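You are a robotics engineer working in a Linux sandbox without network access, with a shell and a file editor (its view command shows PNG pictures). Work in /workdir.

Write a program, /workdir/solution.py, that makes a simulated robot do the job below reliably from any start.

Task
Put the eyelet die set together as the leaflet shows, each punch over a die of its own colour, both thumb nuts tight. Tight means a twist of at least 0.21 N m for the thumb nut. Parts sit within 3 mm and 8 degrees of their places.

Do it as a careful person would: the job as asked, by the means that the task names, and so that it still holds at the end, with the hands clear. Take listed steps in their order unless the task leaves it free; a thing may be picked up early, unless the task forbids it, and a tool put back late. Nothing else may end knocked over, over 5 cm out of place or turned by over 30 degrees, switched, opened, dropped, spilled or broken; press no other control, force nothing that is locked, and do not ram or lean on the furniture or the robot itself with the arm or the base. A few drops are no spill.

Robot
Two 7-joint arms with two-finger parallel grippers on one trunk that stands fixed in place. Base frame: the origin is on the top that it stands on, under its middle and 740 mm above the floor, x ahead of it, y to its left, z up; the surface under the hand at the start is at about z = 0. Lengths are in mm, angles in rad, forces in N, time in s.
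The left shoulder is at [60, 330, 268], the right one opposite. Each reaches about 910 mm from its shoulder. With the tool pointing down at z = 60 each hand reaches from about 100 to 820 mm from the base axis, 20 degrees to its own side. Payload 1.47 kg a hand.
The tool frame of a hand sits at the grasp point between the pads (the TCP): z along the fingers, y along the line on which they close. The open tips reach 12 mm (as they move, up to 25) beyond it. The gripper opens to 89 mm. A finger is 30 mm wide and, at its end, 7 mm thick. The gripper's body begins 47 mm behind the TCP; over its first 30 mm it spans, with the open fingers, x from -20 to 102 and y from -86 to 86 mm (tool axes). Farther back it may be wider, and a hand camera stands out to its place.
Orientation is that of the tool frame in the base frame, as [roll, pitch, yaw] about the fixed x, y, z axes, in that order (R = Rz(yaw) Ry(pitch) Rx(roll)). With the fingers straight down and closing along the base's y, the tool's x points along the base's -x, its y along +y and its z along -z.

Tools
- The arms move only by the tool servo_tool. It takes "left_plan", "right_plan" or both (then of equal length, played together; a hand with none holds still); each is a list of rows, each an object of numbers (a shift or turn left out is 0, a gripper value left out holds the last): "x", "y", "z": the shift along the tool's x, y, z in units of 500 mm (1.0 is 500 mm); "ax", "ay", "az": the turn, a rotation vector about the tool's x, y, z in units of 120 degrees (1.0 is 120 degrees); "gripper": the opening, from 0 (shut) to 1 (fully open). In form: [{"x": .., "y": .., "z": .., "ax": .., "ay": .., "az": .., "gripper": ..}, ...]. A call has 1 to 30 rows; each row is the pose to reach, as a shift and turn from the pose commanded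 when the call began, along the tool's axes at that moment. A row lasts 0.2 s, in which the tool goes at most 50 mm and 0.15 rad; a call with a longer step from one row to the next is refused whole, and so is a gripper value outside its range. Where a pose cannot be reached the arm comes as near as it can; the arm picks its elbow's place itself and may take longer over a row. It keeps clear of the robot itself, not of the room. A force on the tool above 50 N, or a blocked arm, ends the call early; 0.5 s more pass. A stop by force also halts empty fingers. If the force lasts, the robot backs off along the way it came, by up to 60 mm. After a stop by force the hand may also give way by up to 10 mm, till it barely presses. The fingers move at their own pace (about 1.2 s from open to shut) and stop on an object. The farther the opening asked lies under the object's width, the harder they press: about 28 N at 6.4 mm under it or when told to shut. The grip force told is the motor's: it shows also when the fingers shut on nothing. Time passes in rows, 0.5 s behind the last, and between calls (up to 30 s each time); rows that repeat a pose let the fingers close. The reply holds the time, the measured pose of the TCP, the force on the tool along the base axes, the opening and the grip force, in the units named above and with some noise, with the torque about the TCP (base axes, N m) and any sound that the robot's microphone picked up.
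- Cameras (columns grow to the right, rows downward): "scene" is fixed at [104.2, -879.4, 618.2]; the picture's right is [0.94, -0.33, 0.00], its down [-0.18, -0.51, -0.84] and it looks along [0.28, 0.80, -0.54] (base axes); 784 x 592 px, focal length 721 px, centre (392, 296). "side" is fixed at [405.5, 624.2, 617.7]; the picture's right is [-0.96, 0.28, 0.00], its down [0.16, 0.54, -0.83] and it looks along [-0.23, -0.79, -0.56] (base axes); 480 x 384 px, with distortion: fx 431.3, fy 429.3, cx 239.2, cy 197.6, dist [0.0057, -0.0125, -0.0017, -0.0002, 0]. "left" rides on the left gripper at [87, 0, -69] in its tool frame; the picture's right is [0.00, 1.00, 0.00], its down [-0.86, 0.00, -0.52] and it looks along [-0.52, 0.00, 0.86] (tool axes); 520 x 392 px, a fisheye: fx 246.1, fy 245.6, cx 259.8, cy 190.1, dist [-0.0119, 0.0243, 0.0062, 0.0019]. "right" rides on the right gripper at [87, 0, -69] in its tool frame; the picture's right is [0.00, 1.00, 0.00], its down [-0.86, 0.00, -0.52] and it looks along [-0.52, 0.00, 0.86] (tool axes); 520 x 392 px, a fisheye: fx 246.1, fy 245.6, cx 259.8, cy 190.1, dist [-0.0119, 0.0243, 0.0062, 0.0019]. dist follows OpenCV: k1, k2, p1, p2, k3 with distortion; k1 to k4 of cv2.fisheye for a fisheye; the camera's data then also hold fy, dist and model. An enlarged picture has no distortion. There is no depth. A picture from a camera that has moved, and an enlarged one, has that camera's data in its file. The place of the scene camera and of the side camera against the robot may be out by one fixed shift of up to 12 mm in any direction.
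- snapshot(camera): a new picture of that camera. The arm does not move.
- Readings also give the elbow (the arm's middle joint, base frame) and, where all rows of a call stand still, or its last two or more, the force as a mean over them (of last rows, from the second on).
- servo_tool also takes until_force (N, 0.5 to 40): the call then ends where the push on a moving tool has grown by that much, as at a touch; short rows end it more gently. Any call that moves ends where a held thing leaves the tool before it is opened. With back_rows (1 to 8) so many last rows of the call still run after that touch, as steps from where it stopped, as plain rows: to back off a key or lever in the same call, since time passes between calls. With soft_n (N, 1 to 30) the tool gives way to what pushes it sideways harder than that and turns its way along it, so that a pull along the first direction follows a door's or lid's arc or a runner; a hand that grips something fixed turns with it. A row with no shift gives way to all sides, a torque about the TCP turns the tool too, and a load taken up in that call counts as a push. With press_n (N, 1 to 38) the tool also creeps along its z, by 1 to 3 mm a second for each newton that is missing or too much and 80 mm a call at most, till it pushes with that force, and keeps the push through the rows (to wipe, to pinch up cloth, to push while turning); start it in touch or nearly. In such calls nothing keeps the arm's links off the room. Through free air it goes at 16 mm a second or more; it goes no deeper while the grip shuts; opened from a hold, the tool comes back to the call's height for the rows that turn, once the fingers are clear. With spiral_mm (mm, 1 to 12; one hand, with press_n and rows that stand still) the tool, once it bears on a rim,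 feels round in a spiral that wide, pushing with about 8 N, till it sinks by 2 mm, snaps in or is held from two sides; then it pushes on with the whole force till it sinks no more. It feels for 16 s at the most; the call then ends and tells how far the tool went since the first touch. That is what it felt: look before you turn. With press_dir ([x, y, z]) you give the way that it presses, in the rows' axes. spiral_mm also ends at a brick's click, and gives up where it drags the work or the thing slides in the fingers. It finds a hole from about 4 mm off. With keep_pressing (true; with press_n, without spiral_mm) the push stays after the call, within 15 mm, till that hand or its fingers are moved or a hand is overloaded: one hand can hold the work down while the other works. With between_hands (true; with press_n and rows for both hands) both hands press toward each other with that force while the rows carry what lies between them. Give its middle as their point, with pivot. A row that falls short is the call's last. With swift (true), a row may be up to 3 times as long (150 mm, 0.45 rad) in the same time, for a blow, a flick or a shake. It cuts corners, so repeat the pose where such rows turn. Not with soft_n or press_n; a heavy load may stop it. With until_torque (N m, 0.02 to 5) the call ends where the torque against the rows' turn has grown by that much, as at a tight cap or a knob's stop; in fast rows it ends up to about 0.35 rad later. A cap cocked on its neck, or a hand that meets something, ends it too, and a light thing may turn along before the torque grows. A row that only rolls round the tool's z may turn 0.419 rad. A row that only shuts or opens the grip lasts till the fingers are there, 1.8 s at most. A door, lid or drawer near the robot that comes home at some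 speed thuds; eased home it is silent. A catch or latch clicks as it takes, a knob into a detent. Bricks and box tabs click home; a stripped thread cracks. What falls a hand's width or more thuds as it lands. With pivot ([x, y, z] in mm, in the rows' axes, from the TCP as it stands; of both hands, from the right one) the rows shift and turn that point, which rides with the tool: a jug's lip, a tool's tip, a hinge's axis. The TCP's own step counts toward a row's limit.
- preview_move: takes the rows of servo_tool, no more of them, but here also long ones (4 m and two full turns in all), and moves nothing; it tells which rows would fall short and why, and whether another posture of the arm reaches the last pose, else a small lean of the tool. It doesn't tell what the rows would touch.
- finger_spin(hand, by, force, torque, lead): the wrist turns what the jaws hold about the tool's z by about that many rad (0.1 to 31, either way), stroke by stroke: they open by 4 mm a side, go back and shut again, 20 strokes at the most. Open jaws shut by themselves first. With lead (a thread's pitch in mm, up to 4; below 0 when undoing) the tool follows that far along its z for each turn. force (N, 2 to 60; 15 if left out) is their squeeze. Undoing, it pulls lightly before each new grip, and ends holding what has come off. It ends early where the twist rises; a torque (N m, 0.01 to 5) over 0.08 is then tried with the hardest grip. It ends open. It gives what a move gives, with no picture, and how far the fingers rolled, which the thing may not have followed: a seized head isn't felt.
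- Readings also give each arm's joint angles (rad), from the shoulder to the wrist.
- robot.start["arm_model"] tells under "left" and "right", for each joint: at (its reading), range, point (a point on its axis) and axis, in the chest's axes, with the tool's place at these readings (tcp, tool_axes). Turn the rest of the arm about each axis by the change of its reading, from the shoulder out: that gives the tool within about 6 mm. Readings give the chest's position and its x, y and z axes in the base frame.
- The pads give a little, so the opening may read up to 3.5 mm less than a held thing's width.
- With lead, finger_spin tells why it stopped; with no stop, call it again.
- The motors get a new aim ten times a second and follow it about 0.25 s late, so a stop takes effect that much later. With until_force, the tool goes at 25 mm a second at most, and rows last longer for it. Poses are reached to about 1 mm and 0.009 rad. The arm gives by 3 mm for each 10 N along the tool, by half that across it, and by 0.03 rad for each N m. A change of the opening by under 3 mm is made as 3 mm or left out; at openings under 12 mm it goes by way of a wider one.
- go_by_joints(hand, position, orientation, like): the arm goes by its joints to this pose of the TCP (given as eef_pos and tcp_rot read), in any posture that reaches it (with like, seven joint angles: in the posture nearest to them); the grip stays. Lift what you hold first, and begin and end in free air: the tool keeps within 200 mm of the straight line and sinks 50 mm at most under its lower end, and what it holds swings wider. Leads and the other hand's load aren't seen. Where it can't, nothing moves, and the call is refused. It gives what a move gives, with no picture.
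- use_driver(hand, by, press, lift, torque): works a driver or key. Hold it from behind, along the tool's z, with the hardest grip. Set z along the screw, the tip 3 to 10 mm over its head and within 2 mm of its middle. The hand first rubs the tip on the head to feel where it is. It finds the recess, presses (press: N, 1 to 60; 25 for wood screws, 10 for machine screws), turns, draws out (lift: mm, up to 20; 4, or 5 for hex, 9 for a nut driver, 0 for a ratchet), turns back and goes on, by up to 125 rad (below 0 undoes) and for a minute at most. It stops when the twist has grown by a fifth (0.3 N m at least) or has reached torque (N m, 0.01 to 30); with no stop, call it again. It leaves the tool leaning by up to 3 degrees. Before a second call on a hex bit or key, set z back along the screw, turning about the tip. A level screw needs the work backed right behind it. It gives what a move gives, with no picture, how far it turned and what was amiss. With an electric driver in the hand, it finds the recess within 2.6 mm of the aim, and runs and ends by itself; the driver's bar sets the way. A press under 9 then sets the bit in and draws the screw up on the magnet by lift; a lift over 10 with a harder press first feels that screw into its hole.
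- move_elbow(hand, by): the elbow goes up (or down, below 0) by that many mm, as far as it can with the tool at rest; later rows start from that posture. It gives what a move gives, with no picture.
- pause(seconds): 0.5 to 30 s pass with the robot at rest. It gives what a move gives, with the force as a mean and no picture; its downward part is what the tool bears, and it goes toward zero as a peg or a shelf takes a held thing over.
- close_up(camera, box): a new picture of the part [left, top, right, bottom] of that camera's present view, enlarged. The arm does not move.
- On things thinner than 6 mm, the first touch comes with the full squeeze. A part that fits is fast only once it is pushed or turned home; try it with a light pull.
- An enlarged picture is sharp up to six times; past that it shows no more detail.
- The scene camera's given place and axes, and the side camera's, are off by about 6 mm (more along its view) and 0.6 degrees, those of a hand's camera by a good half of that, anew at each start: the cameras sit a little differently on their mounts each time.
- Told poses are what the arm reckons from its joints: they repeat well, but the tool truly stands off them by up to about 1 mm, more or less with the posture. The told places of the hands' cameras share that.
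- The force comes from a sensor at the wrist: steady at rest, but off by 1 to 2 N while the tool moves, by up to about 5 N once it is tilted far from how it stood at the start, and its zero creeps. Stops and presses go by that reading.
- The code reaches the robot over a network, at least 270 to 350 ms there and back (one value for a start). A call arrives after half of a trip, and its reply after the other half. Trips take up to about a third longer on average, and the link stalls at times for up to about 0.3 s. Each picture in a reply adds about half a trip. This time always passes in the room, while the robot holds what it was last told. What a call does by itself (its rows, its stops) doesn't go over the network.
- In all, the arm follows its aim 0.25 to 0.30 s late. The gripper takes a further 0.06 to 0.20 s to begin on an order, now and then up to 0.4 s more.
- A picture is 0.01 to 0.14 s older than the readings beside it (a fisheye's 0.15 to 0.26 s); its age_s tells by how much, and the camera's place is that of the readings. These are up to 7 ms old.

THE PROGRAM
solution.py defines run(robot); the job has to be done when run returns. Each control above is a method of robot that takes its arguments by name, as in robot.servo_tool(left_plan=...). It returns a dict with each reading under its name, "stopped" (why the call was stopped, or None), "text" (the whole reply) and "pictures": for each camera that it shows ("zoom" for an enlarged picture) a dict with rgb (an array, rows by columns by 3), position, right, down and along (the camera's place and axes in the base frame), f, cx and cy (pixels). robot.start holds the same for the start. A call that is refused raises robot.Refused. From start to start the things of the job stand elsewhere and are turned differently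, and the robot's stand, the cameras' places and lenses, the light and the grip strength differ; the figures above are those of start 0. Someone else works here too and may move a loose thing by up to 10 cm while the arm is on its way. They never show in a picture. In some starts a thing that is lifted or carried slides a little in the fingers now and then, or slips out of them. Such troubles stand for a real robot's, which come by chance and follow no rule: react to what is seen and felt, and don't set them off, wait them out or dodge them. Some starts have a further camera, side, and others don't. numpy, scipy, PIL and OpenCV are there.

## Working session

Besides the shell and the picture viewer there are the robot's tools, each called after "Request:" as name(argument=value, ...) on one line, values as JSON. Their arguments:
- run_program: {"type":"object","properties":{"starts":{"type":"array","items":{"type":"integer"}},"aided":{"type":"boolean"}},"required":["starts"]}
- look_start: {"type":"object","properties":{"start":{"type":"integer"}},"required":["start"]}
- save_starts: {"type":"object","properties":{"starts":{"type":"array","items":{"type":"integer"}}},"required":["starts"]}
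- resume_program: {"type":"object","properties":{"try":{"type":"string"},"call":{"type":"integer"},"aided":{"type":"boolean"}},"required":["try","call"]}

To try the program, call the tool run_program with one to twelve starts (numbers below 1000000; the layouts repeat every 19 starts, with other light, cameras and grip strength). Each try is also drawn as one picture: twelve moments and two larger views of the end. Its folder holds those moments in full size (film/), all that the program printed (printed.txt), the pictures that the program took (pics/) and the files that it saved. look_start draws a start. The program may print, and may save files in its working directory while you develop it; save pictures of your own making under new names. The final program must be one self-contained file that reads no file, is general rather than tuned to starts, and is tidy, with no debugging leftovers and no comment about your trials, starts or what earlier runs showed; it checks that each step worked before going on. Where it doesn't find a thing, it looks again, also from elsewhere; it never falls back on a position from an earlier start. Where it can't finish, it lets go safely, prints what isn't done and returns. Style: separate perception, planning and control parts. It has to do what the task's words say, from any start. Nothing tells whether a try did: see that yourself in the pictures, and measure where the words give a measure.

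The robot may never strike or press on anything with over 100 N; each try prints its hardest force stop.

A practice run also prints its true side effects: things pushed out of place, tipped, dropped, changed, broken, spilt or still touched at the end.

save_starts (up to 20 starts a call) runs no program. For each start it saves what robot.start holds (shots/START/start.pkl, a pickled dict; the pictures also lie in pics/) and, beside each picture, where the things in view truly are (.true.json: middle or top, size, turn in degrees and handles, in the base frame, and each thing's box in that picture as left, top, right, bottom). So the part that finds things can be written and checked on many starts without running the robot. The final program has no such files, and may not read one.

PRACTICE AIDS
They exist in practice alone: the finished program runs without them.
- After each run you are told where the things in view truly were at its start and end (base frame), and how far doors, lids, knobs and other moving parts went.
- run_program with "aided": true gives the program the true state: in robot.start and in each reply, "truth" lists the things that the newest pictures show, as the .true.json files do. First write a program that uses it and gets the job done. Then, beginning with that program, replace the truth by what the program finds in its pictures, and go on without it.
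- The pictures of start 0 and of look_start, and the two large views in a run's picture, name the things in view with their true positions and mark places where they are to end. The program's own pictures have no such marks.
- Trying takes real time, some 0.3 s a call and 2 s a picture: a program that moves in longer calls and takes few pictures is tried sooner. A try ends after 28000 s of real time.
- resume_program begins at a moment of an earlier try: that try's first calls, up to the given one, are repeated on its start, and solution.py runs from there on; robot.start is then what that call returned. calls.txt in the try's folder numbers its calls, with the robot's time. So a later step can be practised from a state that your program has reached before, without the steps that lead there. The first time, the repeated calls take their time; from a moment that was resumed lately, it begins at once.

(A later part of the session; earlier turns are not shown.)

```bash
cd /workdir && cat src/33_find.py src/34_bench.py
```

```text
FLAT = np.array([8, 8, 0, 0, 0, 0.08])
NEARLY_FLAT = np.array([8, 8, 1, 0.003, 0.003, 0.08])
ROLLING = np.array([3, 3, 0, 0, 0, 0.2])
LOOSE = np.array([3, 3, 3, 0.25, 0.25, 0.25])
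LOOSE_PLATE = np.array([5, 5, 3, 0.03, 0.03, 0.06])
COARSE_TO_FINE = (4, 3, 2, 1.5, 1, 0.7, 0.5, 0.4)


def mean_seen(values):
    """The mean over the first axis of the values that are not nan, and how many there are."""
    count = np.isfinite(values).sum(0)
    return np.nansum(values, 0) / np.maximum(count, 1), count


def showing(views, point, margin):
    """The views that show the point, or miss it by less than the margin."""
    return [view for view in views if view.shows(view.pixels(point), -margin * view.scale)] or views


def best_fit(fits):
    return max(fits, key=lambda thing: thing.evidence, default=None)


def likeliest(fits):
    """The first fit, which is the expected one, unless another is clearly better."""
    best = best_fit(fits)
    return best if best.evidence > fits[0].evidence + 0.15 * abs(fits[0].evidence) + 5 else fits[0]


def slide_and_flip(thing, views, freedom, occluders, slides):
    """A long, nearly symmetric thing fitted anew, also further along itself and end for end."""
    guesses = [Thing(thing.shape, thing.pose @ shift(x=slide) @ turn(Z, angle))
               for slide in slides for angle in (0, np.pi)]
    fits = [refine(guess, views, freedom, occluders, (3, 2, 1)) for guess in guesses]
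    fits.sort(key=lambda fit: -fit.evidence)
    return best_fit(refine(fit, views, freedom, occluders, (2, 1.5, 1, 0.7, 0.5))
                    for fit in fits[:3])


def best_level_fit(shape, all_clues, origins, headings, freedom, occluders):
    """The best fit of a large shape that lies level at one of the origins and headings."""
    def alike(turns, other):
        return np.abs(turns[:, :3, 0] @ other[:3, 0]) > 0.9

    turns = turn(Z, headings)
    origins = np.broadcast_to(origins, (len(turns),) + origins.shape)
    scores = np.vstack([weigh_poses(shape, turns[part], origins[part], all_clues)
                        for part in np.array_split(np.arange(len(turns)), 6)])
    views = [clues.view for clues in all_clues]
    return best_fit(refine(Thing(shape, guess), showing(views, guess[:3, 3], 0.8 * shape.reach),
                           freedom, occluders, (5, 4, 3, 2, 1.5, 1, 0.7))
                    for _, guess in best_poses(scores, turns, origins, 3, alike, 30))


def find_leaflets(all_clues):
    """The leaflets that stand at the back of the bench, facing the robot."""
    origins = grid(np.arange(460, 660, 5.0), np.arange(-700, 800, 5.0), [0])
    headings, leaflets = np.radians(np.arange(-6, 7, 1.5)), []
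    while len(origins):
        found = best_level_fit(LEAFLET, all_clues, origins, headings, FLAT, ())
        if found.match < 0.45 or found.evidence < 50:
            break
        leaflets.append(found)
        origins = origins[np.abs(origins[:, 1] - found.pose[1, 3]) > 430]
    return leaflets


def find_large(shape, all_clues, area, others):
    """The likeliest pose of a board, a plate or the die set in the area, or None."""
    xs, ys = (np.arange(*span, 6.0) for span in area)
    spots = grid(xs, ys, [20])
    cover, _ = mean_seen([clues.look_up(clues.colour(shape.colour), spots.reshape(len(xs), -1, 3))
                          for clues in all_clues])
    width = min(np.ptp(shape.hull[:, :2], axis=0).min(), 130)
    cover = ndimage.uniform_filter(cover, max(2, round(width / 6))).ravel()
    for solid in solids_of(other for other in others if other.shape.colour == shape.colour):
        cover[solid.distance(spots) < 0.4 * width] = 0
    levels, slides, freedom = [0], [0], FLAT
    if shape in PLATES:
        levels, slides, freedom = (0, 10, 21), range(-27, 28, 9), LOOSE_PLATE
    order = np.argsort(-cover)[:2500 // len(levels)]
    spots = spots[order[cover[order] > max(0.35 * cover.max(), 0.1)]]
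    if not len(spots):
        return None
    origins = np.vstack([spots * [1, 1, 0] + level * Z for level in levels])
    best = best_level_fit(shape, all_clues, origins, circle_angles(72), freedom, solids_of(others))
    views = showing([clues.view for clues in all_clues], best.centre, shape.reach)
    best = slide_and_flip(best, views, freedom, solids_of(others), slides)
    return best if best.match > 0.25 and best.evidence > 50 else None


def promising_spots(all_clues, area):
    """Places where the pictures agree on edges that run all ways, as round parts have them."""
    xs, ys = (np.arange(*span, 3.0) for span in area)
    votes = np.zeros((len(xs), len(ys)))
    for height in (8, 22, 38):
        spots = grid(xs, ys, [height]).reshape(len(xs), -1, 3)
        mean, count = mean_seen([clues.look_up(clues.roundness, spots) for clues in all_clues])
        votes = np.maximum(votes, mean * count / (count + 0.3))
    peaks = np.argwhere((votes == ndimage.maximum_filter(votes, 7)) & (votes > 0.25))
    return [np.array([xs[i], ys[j], 20]) for i, j in peaks[np.argsort(-votes[tuple(peaks.T)])]]


def guesses_near(spot, all_clues, relief):
    """Round parts, each with its score, that would explain the pictures near the spot."""
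    def alike(turns, other):
        return turns[:, :3, 2] @ other[:3, 2] > 0.75

    all_clues = [clues for clues in all_clues
                 if np.isfinite(clues.look_up(clues.open, spot[None])[0])]
    around = spot + grid(*[np.arange(-14, 15, 3.5)] * 2, [0])
    offsets = grid(*[np.arange(-30, 31, 2.5)] * 2, [0])
    for shape in ROUND_PARTS:
        tints = [clues.look_up(clues.colour(shape.colour), around) for clues in all_clues]
        if np.any(np.greater(tints, 0.45)):
            turns = all_turns(shape)
            origins = relief.drop(shape, turns, spot + offsets[norm(offsets) < shape.reach + 2])
            scores = weigh_poses(shape, turns, origins, all_clues)
            for score, guess in best_poses(scores, turns, origins, 4, alike, 15):
                yield Thing(shape, guess, evidence=score)


def worth_fitting(guesses):
    """The guesses that are neither repeats nor far worse than their rivals for the same spot."""
    kept = []
    for guess in sorted(guesses, key=lambda guess: -guess.evidence):
        rivals = [other for other in kept if norm(other.centre - guess.centre) < 14]
        repeated = any(other.shape is guess.shape and np.abs(other.pose - guess.pose).max() < 0.1
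                       for other in rivals)
        least = max([-25] + [other.evidence * 0.7 - 30 for other in rivals])
        if not repeated and guess.evidence > least:
            kept.append(guess)
    return kept


def sinks_into(part, solids):
    return any(solid.distance(apply(part.pose, part.shape.core)).min() < 0 for solid in solids)


def at_rest(part, relief, views, occluders):
    """The part moved to where it would rest, unless the pictures speak against that."""
    rested = part
    for _ in range(2):
        rested = Thing(part.shape, relief.settle(rested))
        rested = refine(rested, views, ROLLING, occluders, (1.5, 1, 0.7))
    on_level_ground = np.ptp(relief.under(apply(part.pose, 1.2 * part.shape.skin))) < 1
    agrees = rested.pose[:3, 2] @ part.pose[:3, 2] > (0.93 if on_level_ground else 0.997)
    near = norm(rested.centre - part.centre) < 6
    if agrees and near:
        return replace(part, pose=rested.pose)
    sunk = max(0.0, -apply(part.pose, part.shape.skin)[:, 2].min())
    return replace(part, pose=shift(z=sunk) @ part.pose)


def find_round_parts(views, area, standing, taken, hints, tolerance):
    """All that looks like a round part in the area, among the things known to stand there.

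    No part is found within the solids that are taken.  Hints are parts that were seen before.
    """
    walls = TRUNK + solids_of(thing for thing in standing if thing.shape is LEAFLET)
    heels = solids_of(thing for thing in standing if thing.shape is HEEL_BOARD)
    screens = walls + [solid for solid in heels if not solid.floor]
    all_clues = [Clues(view, 1, standing, screens) for view in views]
    relief, occluders = Relief(standing), TRUNK + solids_of(standing)
    guesses = [guess for spot in promising_spots(all_clues, area)
               if min(solid.distance(spot * [1, 1, 0.2]) for solid in walls) > 3
               for guess in guesses_near(spot, all_clues, relief)]

    def surroundings(guess):
        return showing(views, guess.centre, 10), near_solids(occluders, guess.centre, 70)

    def fitted(guess):
        seen, near = surroundings(guess)
        return refine(guess, seen, LOOSE, near, np.geomspace(1.8, tolerance, 5))

    parts = []
    for part in sorted(map(fitted, worth_fitting(guesses) + hints), key=lambda fit: -fit.evidence):
        if part.evidence > 15 and not sinks_into(part, screens + taken + solids_of(parts)):
            if part.shape is SPRING:  # its coils are easily taken for its ends
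                part = best_fit(fitted(Thing(SPRING, part.pose @ shift(z=z))) for z in (-6, 0, 6))
            parts.append(at_rest(part, relief, *surroundings(part)))
    return parts
def credit(part):
    """The evidence for a part, less if it matches as poorly as chance likenesses do."""
    return part.evidence * ramp(part.match, *((0.3, 0.6) if part.shape.is_round else (0.2, 0.4)))


def is_convincing(part):
    return credit(part) > 25


def coarse_clues(views):
    return [Clues(view, 3, screens=TRUNK) for view in views]


class Bench:
    """What is known of the things on the bench, and of how far the die set has got."""

    AREA = ((20, 640), (-660, 480))

    def __init__(self):
        self.leaflets, self.boards, self.parts = [], [], []
        self.shoe, self.filled = None, ()

    @property
    def die_set(self):
        return Thing(assembled(self.filled), self.shoe)

    @property
    def standing(self):
        """All that is larger than a round part."""
        plates = [part for part in self.parts if not part.shape.is_round]
        return self.leaflets + self.boards + [self.die_set] * (self.shoe is not None) + plates

    @property
    def border(self):
        """The y at which the things of the job next door begin."""
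        heels = [board.centre[1] + 95 for board in self.boards if board.shape is HEEL_BOARD]
        return min(heels, default=self.AREA[1][1])

    def ranked(self, shape):
        return sorted((part for part in self.parts if part.shape is shape), key=credit)[::-1]

    def loose(self, shape):
        """The parts of a kind that are really there; beyond those missing, only the plainest."""
        missing = (sum(seat.shape is shape for seat in SEATS)
                   - sum(seat.shape is shape for seat in self.filled))
        return [part for rank, part in enumerate(self.ranked(shape))
                if rank < missing and is_convincing(part) or credit(part) > 100]

    def obstacles(self, without=None):
        """All that the arm has to keep clear of."""
        things = self.standing + [part for shape in ROUND_PARTS for part in self.loose(shape)]
        solids = solids_of(thing for thing in things
                           if thing is not without and thing.shape is not LEAFLET)
        solids += [solid.grown([3, 10, 3]) for solid in solids_of(self.leaflets)] or [BACKDROP]
        next_door = box((150, 900), (self.border, 1200), (0, 100))
        return [TABLE, WALL, *TRUNK, *SHOULDERS, next_door] + solids

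    def candidates(self, seat):
        """The likeliest parts for the seat; any that have ended up on the shoe come first."""
        parts = self.loose(seat.shape)
        on_shoe = [part for part in parts
                   if self.die_set.solids[0].distance(part.centre * [1, 1, 0]) < 1]
        return on_shoe or parts or self.ranked(seat.shape)[:1]

    def take(self, part):
        """Strike a part that is now in the hand off the list, and mere likenesses of it too."""
        others = [other for other in self.loose(part.shape) if other is not part]
        self.parts = [other for other in self.parts if other.shape is not part.shape] + others

    def forget(self, part):
        self.parts = [other for other in self.parts if other is not part]

    def find_die_set(self, views, area):
        """Look for the die set in the area; returns whether it is there."""
        found = find_large(assembled(self.filled), coarse_clues(views), area, [])
        if found:
            self.shoe = found.pose
        return found is not None

    def take_stock(self, views):
        """Find everything anew in a survey of the whole bench."""
        all_clues = coarse_clues(views)
        self.leaflets, self.boards, self.parts = find_leaflets(all_clues), [], []
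        for shape in (TOOL_BOARD, HEEL_BOARD, *self.missing_plates(), RACK):
            self.add_large(shape, all_clues, self.AREA)
        self.update_round_parts(views, self.AREA, 1.0)

    def missing_plates(self):
        known = [item.shape for item in self.parts + list(self.filled)]
        return [shape for shape in PLATES if shape not in known]

    def add_large(self, shape, all_clues, area):
        found = find_large(shape, all_clues, area, self.standing)
        if found:
            (self.parts if shape in PLATES else self.boards).append(found)

    def update(self, views, point, half_width, tolerance):
        """Find anew what lies around the point."""
        area = square_around(point, half_width)
        for thing in self.standing:
            if thing.shape is not LEAFLET and near_solids(thing.solids, point, half_width):
                self.follow(thing, views)
        for shape in self.missing_plates():
            self.add_large(shape, coarse_clues(views), area)
        self.update_round_parts(views, area, tolerance)

    def follow(self, thing, views):
        """Correct the pose of a large thing, even if it has been moved."""
        others = [other for other in self.standing if other.shape is not thing.shape]
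        freedom = LOOSE_PLATE if thing.shape in PLATES else FLAT
        fit = refine(thing, views, freedom / 2, solids_of(others), COARSE_TO_FINE[1:-1])
        if fit.match < 0.3 and fit.evidence < -60:
            area = square_around(thing.centre, 130)
            fit = find_large(thing.shape, coarse_clues(views), area, others)
        if fit is None:
            self.forget(thing)
        elif fit.match > 0.3 and thing.shape is assembled(self.filled):
            self.shoe = fit.pose
        elif fit.match > 0.3:
            thing.pose, thing.match, thing.evidence = fit.pose, fit.match, fit.evidence

    def update_round_parts(self, views, area, tolerance):
        area = area[0], (area[1][0], min(area[1][1], max(self.border, area[1][0] + 10)))
        before = [part for part in self.parts
                  if part.shape.is_round and lies_within(part.centre, area)]
        seated = [Thing(seat.shape, self.shoe @ seat.pose) for seat in self.filled
                  if seat.shape.is_round]
        found = find_round_parts(views, area, self.standing, solids_of(seated), before, tolerance)
        self.parts = [part for part in self.parts if part not in before]
        others = solids_of(part for part in self.parts if part.shape.is_round)
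        self.parts += [part for part in found
                       if lies_within(part.centre, area) and not sinks_into(part, others)]

    def inspect(self, part, views):
        """The part as close views of it show it, or None if it is not there."""
        expected = part.centre
        self.update(views, expected, 50, 0.5)
        rivals = [other for other in self.parts
                  if other.shape is part.shape and norm(other.centre - expected) < 30]
        self.parts = [other for other in self.parts if other not in rivals or is_convincing(other)]
        found = min(filter(is_convincing, rivals), default=None,
                    key=lambda other: norm(other.centre - expected))
        if found and not found.shape.is_round:
            others = solids_of(other for other in self.standing if other is not found)
            frame = slide_and_flip(found, views, LOOSE_PLATE, others, (-9, 0, 9)).pose
            roll = np.arctan2(frame[2, 1], frame[2, 2])
            found.pose = frame @ turn(X, -roll) if abs(roll) < 0.06 else frame
        return found


def calibrate(camera, die_set, views):
    """Find how the camera sits on its mount from varied views of the die set; returns its fit."""
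    camera.mount[:] = np.eye(4)
    reaches = np.repeat(COARSE_TO_FINE, [1, 2, 2, 1, 1, 1, 1, 2])
    return refine(die_set, views, 1.25 * FLAT, TRUNK, reaches, mount=camera.mount)


def fit_die_set(die_set, views, occluders):
    """The die set as it appears from where the hand is, with the arm's own small errors."""
    guesses = [die_set.pose @ shift(x, y) for x, y in ((0, 0), (5, 5), (5, -5), (-5, 5), (-5, -5))]
    return likeliest([refine(Thing(die_set.shape, guess), views, NEARLY_FLAT, TRUNK + occluders,
                             COARSE_TO_FINE) for guess in guesses])


def fit_in_hand(part, view, occluders, just_gripped):
    """The part between the pads, which keep it from moving in any way but along them.

    When just gripped it is still at its known height; later on it can only have slid up or down.
    """
    tool = view.tool
    in_plane = unit(Z - tool[:3, 1] * tool[2, 1])
    pivot = frame_along(in_plane, np.cross(tool[:3, 1], in_plane), part.centre)
    across, upward = (2.5, 0.5) if just_gripped else (0.6, 1.5)
    freedom = [across, 0.4, upward, 0.015, 0.12, 0.015]
    xs, angles = ((0, -4, 4), (0, -0.2, 0.2)) if part.shape.is_round else (range(-18, 19, 6), [0])
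    slides = [(x, 0) for x in xs] if just_gripped else [(0, z) for z in (0, -4, -8, 4)]
    fits = []
    for (x, z), angle in itertools.product(slides, angles):
        guess = pivot @ shift(x, 0, z) @ turn(Y, angle) @ inverse(pivot) @ part.pose
        fit = refine(Thing(part.shape, guess), [view], freedom, occluders,
                     (2, 1.5, 1, 0.7, 0.5, 0.35, 0.3), pivot)
        fits.append(replace(fit, evidence=fit.evidence - 4 * bool(x or z or angle)))
    return best_fit(fits)


def off_seat(part, seat, shoe):
    """About how many mm the part is from lying in the seat."""
    error, middle = inverse(shoe @ seat.pose) @ part.pose, part.shape.middle
    return norm(apply(error, middle) - middle) + 10 * norm(error[:2, 2])


def fit_at_seat(die_set, seat, views):
    """The part in its seat, or on its way down to it."""
    place = die_set.pose @ seat.pose
    heights = np.arange(0, min(seat.depth, 60) + 1, 3.0)
    freedom = [0.6, 0.6, 2, 0.04, 0.04, 0.01]
    return likeliest([refine(Thing(seat.shape, place @ shift(z=height)), views, freedom,
                             die_set.solids, (1.5, 1, 0.7, 0.5)) for height in heights])
```

```bash
cd /workdir && cat dev/lg.sh; cat dev/tr.py; cat dev/main_dev.py; W=230 dev/lg.sh 034_start30 385 424 | head -90
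```

```text
#!/bin/bash
# lg.sh RUN [from] [to]: the log, with the nut steps on one line
grep -v "  swing\|screw -" /workdir/runs/$1/log.txt | awk -F'[# ]' -v a=${2:-0} -v b=${3:-99999} '$3>=a && $3<=b' | awk '/screw 0.0[56]/{printf "%s ", $10; s=1; next} {if(s)print ""; s=0; print}' | cut -c1-${W:-200}
"""load a traced run"""
from data import *
import time
class Run:
    def __init__(s,name):
        s.f=glob.glob(f'/workdir/runs/{name}*')[0] if '_' not in name else f'/workdir/runs/{name}'
        s.d=pickle.load(open(s.f+'/rec.pkl','rb')); s.start=s.d['start']; s.log={l[0]:l for l in s.d['log']}
        s.files=sorted(glob.glob(s.f+'/pics/*_zoom.png'),key=lambda p:int(p.split('/')[-1].split('_')[0]))
    def image(s,i): return cv2.imread(s.files[i])[:,:,::-1].copy()
    def calls(s,name): return [(n,a,r) for k,n,a,r in s.d['trace'] if k==name]
    def get(s,name,n,k=0):
        _,a,r=[c for c in s.calls(name) if c[0]>=n][k]; return S.dec(a,s)[0],S.dec(r,s)
    def truth(s,n): return [l for l in s.d['log'] if l[0]<=n and l[1]=='close_up'][-1][3].get('truth',[])
class Rec:
    def __init__(s, robot, start, calls):
        s._r, s.start, s.Refused, s.log, s.t, s.n, s.truth, s.npic = robot, start, robot.Refused, [], start.get('t', 0), calls, {}, 0
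        s.lines, s.trace, s.points = [], [], []
        s.note(robot.start)
    def note(s, r):
        s.newest = r.get('truth') or []
    def __getattr__(s, name):
        f = getattr(s._r, name)
        def call(**kw):
            s.n += 1
            try: r = f(**kw)
            except s.Refused as e:
                s.log.append((s.n, name, kw, ('refused', str(e)))); say('REFUSED', name, str(e)[:300]); raise
            c = dict(r); c['pictures'] = {k: {a: b for a, b in v.items() if a != 'rgb'} for k, v in (r.get('pictures') or {}).items()}
            s.log.append((s.n, name, kw, c)); s.t = r.get('t', s.t); s.last = r
            if name == 'close_up': s.npic += 1; s.note(r)
            elif r.get('stopped') or 'sound' in r.get('text', ''):
                side = 'left' if 'left_plan' in kw or kw.get('hand') == 'left' else 'right'
                say('   stop:', str(r.get('stopped'))[:90], np.array(r[side + '_eef_pos']), 'F', r[side + '_ft_force'], 'M', r[side + '_moment'], 'gap', r[side + '_finger_gap'], [l for l in r['text'].splitlines() if 'sound' in l])
            return r
        return call
    def save(s):
        st = dict(s.start); st['pictures'] = {k: {a: b for a, b in v.items() if a != 'rgb'} for k, v in (st.get('pictures') or {}).items()}
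        pickle.dump(dict(start=st, log=s.log, trace=s.trace, points=s.points), open('rec.pkl', 'wb'))
        open('log.txt', 'w').write('\n'.join(s.lines) + '\n')
def say(*a): R.lines.append(f"[{R.t:.0f} #{R.n} p{R.npic}] " + ' '.join(str(x) for x in a))
def tag(t): return 'None' if t is None else f"{t.shape.name}{np.round(t.centre, 1)} tilt{np.degrees(np.arccos(np.clip(t.pose[2, 2], -1, 1))):.1f} m{t.match:.2f} t{t.tint:.2f} e{t.evidence:.0f}" + vs_truth(t)
_NAMES = {'spring': 'die spring', 'collar': 'nylon collar'}
def vs_truth(t):
    c = [x for x in R.newest if x['name'] == _NAMES.get(t.shape.name, t.shape.name)]
    if not c: return ''
    centre = apply(t.pose, [0, 0, 60.25]) if t.shape.name == 'die shoe' else t.centre
    x = min(c, key=lambda x: norm(centre - x['centre']))
    return f" | d{centre - x['centre']} tilt{x.get('tilt')}" + ('' if t.shape.is_round else f" dyaw{(np.degrees(np.arctan2(t.pose[1, 0], t.pose[0, 0])) - x['yaw'] + 180) % 360 - 180:.2f}")
def traced(owner, name, show=None, keep=True, before=None):
    f = owner[name] if isinstance(owner, dict) else getattr(owner, name)
    def g(*a, **k):
        if before: say(before(*a, **k))
        args, n, t0 = enc((a, k)) if keep else None, R.n, time.process_time()
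        r = f(*a, **k)
        if keep: R.trace.append((name, n, args, enc(r)))
        if show: say(f'  {name}', show(r, *a, **k), f'({time.process_time() - t0:.0f}s)' * (time.process_time() - t0 > 1.5))
        return r
    owner.__setitem__(name, g) if isinstance(owner, dict) else setattr(owner, name, g)
def move_text(m):
    if m is None: return 'NONE'
    g = m.grip; lean = np.degrees(np.arctan2(-g.held[0, 2], -g.held[2, 2]))
    return f"c{m.cost:.0f} lean{lean:.0f} held{g.held[:3, 3]} w{g.width} g{g.cost:.0f} p{m.pick.cost:.0f} way{len(m.pick.way)} gap+{m.pick.gap - g.width:.0f}" + ('' if m.rest is None else f' REST{m.rest[:3, 3]} tilt{np.degrees(np.arccos(np.clip(m.rest[2, 2], -1, 1))):.0f}')
def hand_text(r, part, view, *a):
    rel = lambda t: apply(inverse(view.tool), t.centre)
    return tag(r) + f' moved{rel(r) - rel(part)} rot{np.degrees(norm(np.cross(r.pose[:3, 2], part.pose[:3, 2]))):.1f}'
def instrument():
    G = globals(); view = Arm.view
    def view2(self, *a, **k):
        v = view(self, *a, **k); v.index, v.side = R.npic - 1, self.side; return v
    Arm.view = view2
    traced(Bench, 'find_die_set', lambda r, b, *a: tag(b.die_set) if r else r)
    traced(Bench, 'take_stock', lambda r, b, *a: f'{len(b.leaflets)} leaflets {[x.shape.name for x in b.boards]} ' + ' '.join(f'{p.shape.name}:{p.evidence:.0f}' for p in b.parts))
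    traced(Bench, 'inspect', lambda r, *a: tag(r))
    traced(Bench, 'update')
    traced(G, 'calibrate', lambda r, *a: tag(r))
    traced(G, 'fit_die_set', lambda r, d, *a: tag(r) + f' moved{r.pose[:3, 3] - d.pose[:3, 3]}')
    traced(G, 'fit_in_hand', hand_text)
    traced(G, 'fit_at_seat', lambda r, d, seat, *a: tag(r) + f' at{(inverse(d.pose @ seat.pose) @ r.pose)[:3, 3]}')
    traced(G, 'plan_move', lambda r, arm, *a: arm.side + ' ' + move_text(r))
    traced(G, 'plan_stroke', None, False)
    for name in EXTRA_TRACES:
        if name in G: traced(G, name, lambda r, *a, **k: tag(r) if isinstance(r, Thing) else str(r)[:200])
    traced(Job, 'fill', keep=False, before=lambda j, seat: f'FILL {seat.shape.name} {seat.place[0]}')
    traced(Worker, 'tighten', keep=False, before=lambda j, seat: f'TIGHTEN {seat.place[0]}')
    traced(Job, 'survey', keep=False, before=lambda j: 'SURVEY')
    traced(Worker, 'look_around', keep=False, before=lambda w, p: f'look_around {p}')
    traced(Worker, 'insert', lambda r, w, seat, place, drop: f'drop {drop} at{(inverse(place) @ w.arm.pose @ w.arm.grip.held)[:3, 3]} F{w.arm.force}', keep=False)
    traced(Worker, 'run_nut', keep=False, before=lambda j, seat, c: f'RUN DOWN {seat.place[0]}')
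    traced(Worker, 'feel_height', lambda r, w, *a: f'{r:.2f}', keep=False)
    traced(Arm, 'screw', lambda r, arm, angle, step, **k: f'{angle:.2f} {r} j7 {arm.joints[6]:.2f} Mz {arm.moment[2]} gap{arm.gap}', keep=False)
    traced(G, 'plan_drag', lambda r, *a: r and (r[0][:3, 3], r[1]))
    traced(Arm, 'swing', lambda r, *a: r, keep=False)
    recover = Worker.recover
    def recover2(w):
        R.points.append((R.n, R.t, enc(dict(bench=w.bench, arms=w.arms, side=w.arm.side, way_back=w.way_back, disturbed=w.disturbed, surveys=JOB.surveys, tight=list(JOB.tight)))))
        R.save(); return recover(w)
    Worker.recover = recover2
EXTRA_TRACES = []
_print = print
SAID = []
def print(*a):
    say('PRINT', *a); _print(f'[{R.t:.0f} #{R.n}]', *a); SAID.append((len(JOB.bench.filled), str(a)))
    if 'Trying' in str(a) and 'left the tool' not in str(a) and not LEAVING and (SAID.count(SAID[-1]) >= (2 if 'cannot be reached' in str(a) else 3) or len(SAID) >= MAX_SETBACKS): raise KeyboardInterrupt
LEAVING = False
_Job = Job
def run(robot):
    global R, JOB, T0
    T0 = time.time()
    state = RESUME and pickle.loads(zlib.decompress(base64.b64decode(RESUME)))
    start = dict(robot.start)
    if state:
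        start = {**state['start'], **{k: v for k, v in start.items() if k != 'pictures'}}
        for side in ('left', 'right'): start['pictures'][side]['rgb'] = np.zeros((392, 520, 3), np.uint8)
    R = Rec(robot, start, state['n'] if state else 0); instrument()
    JOB = job = Job(R)
    if state:
        s = dec(state['state'], R); w = job.worker
        w.bench = job.bench = s['bench']; w.way_back, w.disturbed, job.surveys, job.tight = s['way_back'], s['disturbed'], s['surveys'], set(s['tight'])
        for arm, old in zip(w.arms, s['arms']):
            arm.grip, arm.troubles, arm.camera = old.grip, old.troubles, old.camera
            if arm.side == s['side']: w.arm = arm
        survey = job.survey
        def skip(): job.survey = survey; return True
        if job.bench.shoe is not None: job.survey = skip
    if STOP_AFTER is not None: globals()['STEPS_ALL'] = STEPS
    fill = job.fill
    def fill2(seat):
        if STOP_AFTER is not None and len(job.bench.filled) >= STOP_AFTER or R.t > TIME_LIMIT: raise KeyboardInterrupt
        return fill(seat)
    job.fill = fill2
    try:
        job.work()
    except KeyboardInterrupt: print('dev stop')
    except Exception: say(traceback.format_exc()); _print(traceback.format_exc()[-350:])
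    globals()['LEAVING'] = True
    try:
        job.worker.disturbed.clear(); job.persist(job.leave)
        _print('filled', len(job.bench.filled), 'tight', len(job.tight), 't', R.t, 'calls', R.n, 'cpu', round(time.process_time()), 'real', round(time.time() - T0))
    except Exception: say(traceback.format_exc()); _print(traceback.format_exc()[-350:])
    R.save()
[1001 #385 p143]   inspect eyelet punch[454.7 303.5   7.3] tilt81.0 m0.62 t0.60 e120 | d[ 1.66 -0.54  0.32] tilt81 (3s)
[1001 #385 p143]   plan_move left NONE 
[1001 #385 p143]   plan_move left c8 lean75 held[36.71  0.   29.84] w18.0 g5 p1 way2 gap+14 REST[ 320.27 -128.      3.88] tilt81 
[1022 #391 p145]   fit_in_hand eyelet punch[455.2 303.    7.3] tilt83.0 m0.75 t0.60 e56 | d[ 2.18 -1.03  0.3 ] tilt81 moved[0.19 0.37 0.06] rot1.9 
[1026 #393 p146]   fit_in_hand eyelet punch[454.9 302.9 139.2] tilt83.4 m0.78 t0.60 e60 | d[ 1.95 -1.07  0.2 ] tilt81 moved[-0.02  0.09 -0.  ] rot0.5 
[1047 #398 p146] FILL eyelet punch -13
[1047 #398 p146]   plan_move right c15 lean-40 held[-17.43   0.    50.81] w18.0 g6 p2 way2 gap+14 
[1047 #398 p146]   plan_move left c16 lean-40 held[-17.43   0.    50.81] w18.0 g6 p2 way2 gap+14 
[1057 #404 p149]   inspect eyelet punch[ 343.2 -127.5    7.3] tilt81.0 m0.60 t0.60 e111 | d[-0.81 -1.46  0.32] tilt81 (2s)
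[1057 #404 p149]   plan_move left c15 lean-40 held[-17.43   0.    50.81] w18.0 g6 p2 way2 gap+14 
[1078 #410 p151]   fit_in_hand eyelet punch[ 342.8 -127.3    7.7] tilt84.3 m0.87 t0.60 e33 | d[-1.16 -1.34  0.69] tilt81 moved[-0.74  0.09  0.7 ] rot3.5 
[1088 #413 p152]   fit_in_hand eyelet punch[350.4 -25.6 148.6] tilt1.0 m0.98 t0.60 e37 | d[-0.62 -1.56 -6.43] tilt3 moved[-3.47  0.21  3.78] rot1.0 
[1088 #414 p153]   fit_die_set die shoe[339.6 -30.5  60.1] tilt0.1 m0.84 t0.25 e324 | d[ 0.64 -1.49  0.05] tilt0 dyaw-0.50 moved[ 1.69  0.62 -0.2 ] 
[1095 #417 p154]   fit_in_hand eyelet punch[351.7 -25.6 107. ] tilt0.3 m0.99 t0.60 e41 | d[-0.35 -1.56 -7.  ] tilt4 moved[-0.25  0.    0.32] rot0.1 
[1095 #418 p155]   fit_die_set die shoe[339.5 -31.   59.9] tilt0.1 m0.86 t0.27 e317 | d[ 0.53 -1.97 -0.15] tilt0 dyaw-0.52 moved[-0.14 -0.46 -0.4 ] 
[1101 #420 p155]    stop: stopped in row 9 (left hand): the force on the tool changed by as much as was asked; the c [330.6 -24.7 121. ] F [-0.1, 0.4, 0.5] M [-0.05, 0.09, -0.05] gap 17.6 []
[1101 #420 p155]   insert drop 8.0 at[-0.72  0.43 20.48] F[-0.1  0.4  0.5] 
[1105 #422 p155] PRINT Trying again: the place cannot be seen well
[1105 #422 p155] FILL eyelet punch -13
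[1105 #422 p155] SURVEY
[1105 #422 p155] Traceback (most recent call last):
[1105 #422 p155] PRINT Trying again: there is no clear way for the arm
[1105 #422 p155] PRINT Trying again: there is no clear way for the arm
[1105 #422 p155] PRINT Trying again: there is no clear way for the arm
[1105 #422 p155] PRINT Trying again: there is no clear way for the arm
[1105 #422 p155] PRINT Trying again: there is no clear way for the arm
[1105 #422 p155] PRINT Trying again: there is no clear way for the arm
[1105 #422 p155] PRINT Trying again: there is no clear way for the arm
[1105 #422 p155] PRINT Trying again: there is no clear way for the arm
[1105 #422 p155] PRINT Trying again: there is no clear way for the arm
[1105 #422 p155] PRINT Trying again: there is no clear way for the arm
```

```bash
cd /workdir && cat src/42_grasps.py
```

```text
@dataclass(eq=False)
class Grip:
    """A part's pose in the tool frame, the width between the pads, and a cost for weakness."""

    shape: Shape
    held: np.ndarray
    width: float
    cost: float = 0.0
    fits_seat: bool = True

    def load(self):
        skin = apply(self.held, self.shape.skin)
        return Body(np.c_[skin, np.zeros(len(skin))])

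    def body(self):
        return Body(np.vstack([hand_spheres(self.width), self.load.spheres]))


def held_across(shape, anchor, depth, x=0.0, lean=0.0):
    """The part's pose in the hand with a height of its axis so deep behind the finger tips."""
    place = shift(x, 0, tip_reach(shape.grip_width) - depth)
    return place @ turn(Y, np.radians(lean)) @ turn(X, np.pi) @ shift(z=-anchor)


TURNING_GRIP = Grip(NUT, held_across(NUT, 3.0, 0.0), NUT.grip_width)
TURNING_GAP = NUT.grip_width + 12


def side_grips(shape):
    """Grips across the part, with its axis leaning in the plane of the pads."""
    low, high = shape.grip_span
    tip = tip_reach(shape.grip_width)
    contact = np.outer(np.arange(low + 0.25, high, 0.5), Z)
    anchors = {(low + high) / 2, max((low + high) / 2, high - 8)}
    leans = [0, 15, 30, 40, 50, 60, 75, 90, 105, 120, 135] if shape.is_round else [0, 15, 28]
    leans = sorted({sign * lean for lean in leans for sign in (-1, 1)})
    offsets, depths = np.arange(-3, 4) * 3.5, (2, 3.3, 5, 8, 12)
    for anchor, lean, x, depth in itertools.product(sorted(anchors), leans, offsets, depths):
        held = held_across(shape, anchor, depth, x, lean)
        points = apply(held, contact)
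        inside = np.minimum(PAD_HALF_WIDTH - 1 - np.abs(points[:, 0]), tip - points[:, 2])
        hold = 0.5 * ramp(inside, 1, 4).sum()
        if hold > (4.4 if shape.is_round else 3.4):
            weakness = max(0.0, 1 - hold / min(high - low - 2.5, 18))
            cost = 10 * weakness + 0.15 * abs(x) + 0.06 * abs(lean) + 0.05 * depth
            cost += 3 * (lean != 0 and not shape.is_round)
            yield Grip(shape, held, shape.grip_width, cost, shape is not NUT or lean == 0)


def end_grips(shape):
    """Grips on the two faces of a round part's thickest piece, for parts in a tight spot."""
    low, high = shape.grip_span
    radii = shape.profile[:, 0]
    neck = radii[radii < radii.max()].max(initial=0)
    depth = -(neck + 1.3) if neck else 3.0
    if radii.max() + depth > 2.5:
        for angle, x in itertools.product((-np.pi / 2, np.pi / 2), (0, -5, 5, -10, 10)):
            held = (shift(x, 0, tip_reach(high - low) - depth) @ turn(X, angle)
                    @ shift(z=-(low + high) / 2))
            yield Grip(shape, held, high - low, 20 + 0.3 * abs(x), False)


@functools.lru_cache(maxsize=None)
def grips_for(shape):
    """All the ways to hold a part, the best first."""
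    grips = list(side_grips(shape))
    if shape.is_round:
        grips += end_grips(shape)
    elif shape is HOLDER:
        grips += [replace(grip, held=grip.held @ turn(Z, np.pi)) for grip in grips]
    return sorted(grips, key=lambda grip: grip.cost)


def alike_poses(shape, frame):
    """The poses in which the part cannot be told from itself in this one."""
    if not shape.is_round:
        return frame @ turn(Z, circle_angles(1 if shape is HOLDER else 2))
    axis = frame[:3, 2]
    toward = Z if abs(axis[2]) < 0.995 else frame[:3, 0]
    frames = frame_along(axis, toward, frame[:3, 3]) @ turn(Z, circle_angles(24))
    if shape.has_equal_ends:
        return np.vstack([frames, frames @ shift(z=shape.height) @ turn(X, np.pi)])
    return frames


@dataclass
class Goals:
    """Poses in which a part may be let go, with the height it then falls and a cost for that."""

    places: np.ndarray
    drops: np.ndarray
    costs: np.ndarray

    @classmethod
    def above(cls, places, drops):
        lifted = np.vstack([shift(z=drop) @ places for drop in drops])
        return cls(lifted, np.repeat(drops, len(places)),
                   np.repeat(1.5 * np.arange(len(drops)), len(places)))


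@dataclass
class Visit:
    """The hand at a low pose with its fingers open by the gap, and its way to travel height."""

    way: list
    gap: float
    drop: float
    cost: float

    @property
    def tool(self):
        return self.way[0]

    @property
    def hover(self):
        return self.way[-1]


def ways_up(tool, body, may_slant):
    """Ways from a low pose to travel height: straight up, or first back along the fingers."""
    yield [tool, body.lifted(tool)]
    for back in (60, 130) if may_slant else ():
        free = shift(z=15) @ tool
        out = free @ shift(z=-back)
        yield [tool, free, out, body.lifted(out)]


def way_is_clear(arm, way, grip, gap, solids, least):
    """Whether the open hand, and the part in the closed one, can go along the way."""
    tools = np.stack([tool for a, b in zip(way, way[1:]) for tool in between(a, b, 9.0, 1.0)])
    return (hand_body(gap).clearance(tools, solids, least).min() >= least
            and grip.load.clearance(tools[1:], MAST[1:], 2).min() >= 2
            and np.isfinite(postures(arm, np.stack(way[1:]), solids)[1]).all())


def best_visit(arm, grip, goals, solids, part=None, margin=1.2):
    """The best way to let the part go at one of the goals, or to take it if it is handed in."""
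    tools = goals.places @ inverse(grip.held)
    index = np.flatnonzero(tools[:, 2, 2] < -0.3)
    index = index[hand_body(grip.width).clearance(tools[index], [TABLE], margin) >= margin]
    if not len(index):
        return None
    around = near_solids(solids, tools[0, :3, 3], 340)
    index = index[hand_body(grip.width).clearance(tools[index], around, margin) >= margin]
    least, openings = (margin + 1.3, ((14, 0), (8, 1))) if part else (margin + 0.3, ((7, 0),))
    options = []
    for opening, surcharge in openings:
        hand, own = hand_body(grip.width + opening), part.solids if part else []
        free = index[hand.clearance(tools[index], around + own, margin) >= margin]
        room = hand.clearance(shift(z=4) @ tools[free], around, 5.2)
        options += [(i, grip.width + opening, goals.costs[i] + surcharge + 1.5 * (5.2 - clear))
                    for i, clear in zip(free, room) if clear >= least]
    if not options:
        return None
    index, gaps, costs = map(np.array, zip(*options))
    joints, strain = postures(arm, tools[index], solids)
    costs += strain + 0.3 * effort(joints, arm.joints) + 2 * np.arccos(-tools[index, 2, 2].clip(-1))
    costs += 5 * out_of_sight(apply(goals.places[0], grip.shape.middle), tools[index], around)
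    for k in np.argsort(costs)[:min(8, np.isfinite(costs).sum())]:
        for way in ways_up(tools[index[k]], grip.body, part is not None):
            if way_is_clear(arm, way, grip, gaps[k], solids, least):
                return Visit(way, gaps[k], goals.drops[index[k]], costs[k] + 2 * (len(way) - 2))
    return None


@dataclass
class Transfer:
    """How a part is gripped and taken, and where it is put down if it does not go to its seat."""

    grip: Grip
    pick: Visit
    cost: float
    rest: np.ndarray = None


def plan_transfer(arm, part, grips, goals, solids, choices=8):
    """The best of the first few grips that can both take the part and let it go at a goal."""
    picks, transfers = Goals.above(alike_poses(part.shape, part.pose), [0.0]), []
    for grip in grips:
        if (goals.places @ inverse(grip.held))[:, 2, 2].min() > -0.3:
            continue
        pick = best_visit(arm, grip, picks, solids, part)
        place = pick and best_visit(arm, grip, goals, solids)
        if place:
            transfers.append(Transfer(grip, pick, grip.cost + pick.cost + place.cost))
        if len(transfers) == choices:
            break
    return min(transfers, key=lambda transfer: transfer.cost, default=None)


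def plan_stroke(arm, grip, place, solids):
    """For a nut: its pose at the start of the longest clear clockwise turn, and that angle."""
    places = alike_poses(NUT, place)[:24][::-1]
    tools = places @ inverse(grip.held)
    joints, costs = postures(arm, tools, solids)
    clear = hand_body(TURNING_GAP).clearance(shift(z=4) @ tools, solids, 5) >= 5
    clear &= np.isfinite(costs) & (np.abs(joints[:, 6]) < 2.5)
    goes_on = clear & np.roll(clear, -1) & (np.abs(np.roll(joints[:, 6], -1) - joints[:, 6]) < 1)
    lengths = [np.argmin(np.roll(goes_on, -first)) for first in range(len(places))]
    return places[np.argmax(lengths)], max(lengths) // 2 * np.pi / 6


def seat_goals(seat, shoe):
    return Goals.above(alike_poses(seat.shape, shoe @ seat.pose), seat.drops)


def plan_seating(arm, seat, bench, as_it_is):
    """How to let the held part go in its seat; if so wished, without turning it any more."""
    grip, solids, place = arm.grip, bench.obstacles(), bench.shoe @ seat.pose
    anyhow = seat_goals(seat, bench.shoe)
    if seat.shape is NUT:
        anyhow = Goals.above(plan_stroke(arm, grip, place, solids)[0][None], seat.drops)
    unturned = Goals.above(tool_over(place, 0.0, arm.pose, grip)[None] @ grip.held, seat.drops)
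    return (as_it_is and (best_visit(arm, grip, unturned, solids)
                          or best_visit(arm, grip, unturned, solids, margin=0.2))
            or best_visit(arm, grip, anyhow, solids)
            or best_visit(arm, grip, anyhow, solids, margin=0.2))


def rest_goals(shape, rest):
    may_topple = shape.is_round and rest[2, 2] > 0.9 and shape.height > 20
    return Goals.above(alike_poses(shape, rest), (0.8, 2.5, 4) if may_topple else (0.8, 5, 10, 16))


def stances(shape):
    """How the part may be left on the table, each with tool poses that it may need there."""
    if not shape.is_round:
        tool = inverse(grips_for(shape)[0].held)
        return [(stance, [stance @ tool]) for stance in turn(Z, circle_angles(8))]
    anchor = np.mean(shape.grip_span)
    leaning = inverse(np.stack([held_across(shape, anchor, 3, -7, 33),
                                held_across(shape, anchor, 3, 5, -55)]))
    upright = [(np.eye(4), np.vstack([way @ leaning for way in turn(Z, circle_angles(8))]))]
    if shape in (COLLAR, NUT):
        return upright
    on_side = Relief([]).settle(Thing(shape, turn(Y, np.pi / 2) @ shift(*-shape.middle)))
    lying = [(stance, stance @ turn(Z, [0, np.pi]) @ leaning)
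             for stance in turn(Z, circle_angles(8)) @ on_side]
    return lying if shape in PUNCHES else upright + lying


def resting_poses(shape, arms, solids):
    """For each stance, the part's pose at a handy place with room for it and for the hand."""
    spots = pose(position=grid(np.arange(150, 501, 16), np.arange(-320, 321, 16), [0]))
    around = [solid for solid in solids if solid is not TABLE]
    footprint = Body(np.c_[shape.skin, np.zeros(len(shape.skin))])
    scores, poses = [], []
    for stance, tools in stances(shape):
        room = footprint.clearance(spots @ stance, around, 40)
        index = np.repeat(np.flatnonzero(room > 6), len(tools))
        if not len(index):
            continue
        tools = spots[index] @ np.resize(tools, (len(index), 4, 4))
        merit = room[index] + 4 * hand_body(shape.grip_width + 14).clearance(tools, around, 12)
        merit -= 0.04 * norm(spots[index, :3, 3] - [320, 0, 0])
        best = np.argsort(-merit)[:200]
        strain = np.minimum([postures(arm, tools[best], solids)[1] for arm in arms], 50)
        merit = merit[best] - strain.min(0) - 0.1 * strain.max(0)
        scores.append(merit.max() + 100 * (stance[2, 2] > 0.9))
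        poses.append(spots[index[best[merit.argmax()]]] @ stance)
    return [poses[index] for index in np.argsort(scores)[::-1]]


def plan_move(arm, arms, part, seat, bench, stops):
    """The arm's next transfer of a part that gets to its seat with so many stops at most.

    From a stop on the table, any of the arms may take the part on.
    """
    shape, solids = part.shape, bench.obstacles(without=part)
    seating = [grip for grip in grips_for(shape) if grip.fits_seat]
    rests = resting_poses(shape, arms, solids) if stops else []

    @functools.cache
    def leads_on(index, stops):
        return any(onward(other, Thing(shape, rests[index]), fewer, 1)
                   for fewer in range(stops + 1) for other in arms)

    def onward(mover, thing, stops, choices):
        if stops == 0:
            goals = seat_goals(seat, bench.shoe)
            return plan_transfer(mover, thing, seating, goals, solids, choices)
        for index, rest in enumerate(rests):
            if leads_on(index, stops - 1):
                goals = rest_goals(shape, rest)
                first = plan_transfer(mover, thing, grips_for(shape), goals, solids, choices)
                if first:
                    return replace(first, rest=rest)
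        return None

    return onward(arm, part, stops, 8)


def plan_lay_down(arm, rest, solids):
    """Where and how to leave the part in the hand: in this pose if it can be, else as it comes."""
    grip = arm.grip
    rests = resting_poses(grip.shape, [arm], solids)
    for place in [rest] * (rest is not None) + rests:
        visit = best_visit(arm, grip, rest_goals(grip.shape, place), solids)
        if visit:
            return place, visit
    spot = rests[0][:3, 3] if rests else arm.pose[:3, 3]
    sunk = shift(*(spot - 500 * Z - apply(arm.pose @ grip.held, grip.shape.middle))) @ arm.pose
    tool = grip.body.lifted(sunk, 1.0)
    return tool @ grip.held, Visit([tool, grip.body.lifted(tool)], grip.width + 7, 0.0, 0.0)


def plan_drag(arm, part, solids):
    """The shut fingers' pose on a part's top, and the way that draws it into the open; or None."""
    skin = apply(part.pose, part.shape.skin)
    top = skin[skin[:, 2] > skin[:, 2].max() - 1.5].mean(0)
    walls = [solid for solid in solids if solid.corners()[:, 2].max() > skin[:, 2].min() + 3]
    headings, outline = direction(np.pi / 2, circle_angles(16)), Body(np.c_[skin, 0 * skin[:, 0]])
    room = sum(np.minimum(30, outline.clearance(pose(position=length * headings), walls, 30))
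               for length in (7, 14, 21, 28))
    tools = frame_along(-Z, headings, top + tip_reach(0) * Z)
    strain = postures(arm, tools, solids)[1]
    for way in 28 * headings[np.argsort(-room)[:4]]:
        clear = np.min([hand_body(0).clearance(shift(*(share * way)) @ tools, solids, 2)
                        for share in (0, 0.5, 1)], 0) >= 2
        costs = np.where(clear, strain - np.abs(headings @ way) / 7, np.inf)
        if np.isfinite(costs.min()):
            return tools[costs.argmin()], way
    return None


def tool_over(place, height, tool, grip):
    """The tool pose, nearest to this one, that has the held part square above the place."""
    heading = (inverse(place) @ tool @ grip.held)[:2, 0]
    spin = np.arctan2(heading[1], heading[0])
    if not grip.shape.is_round:
        spin = np.round(spin / np.pi) * np.pi
    return place @ shift(z=height) @ turn(Z, spin) @ inverse(grip.held)
```

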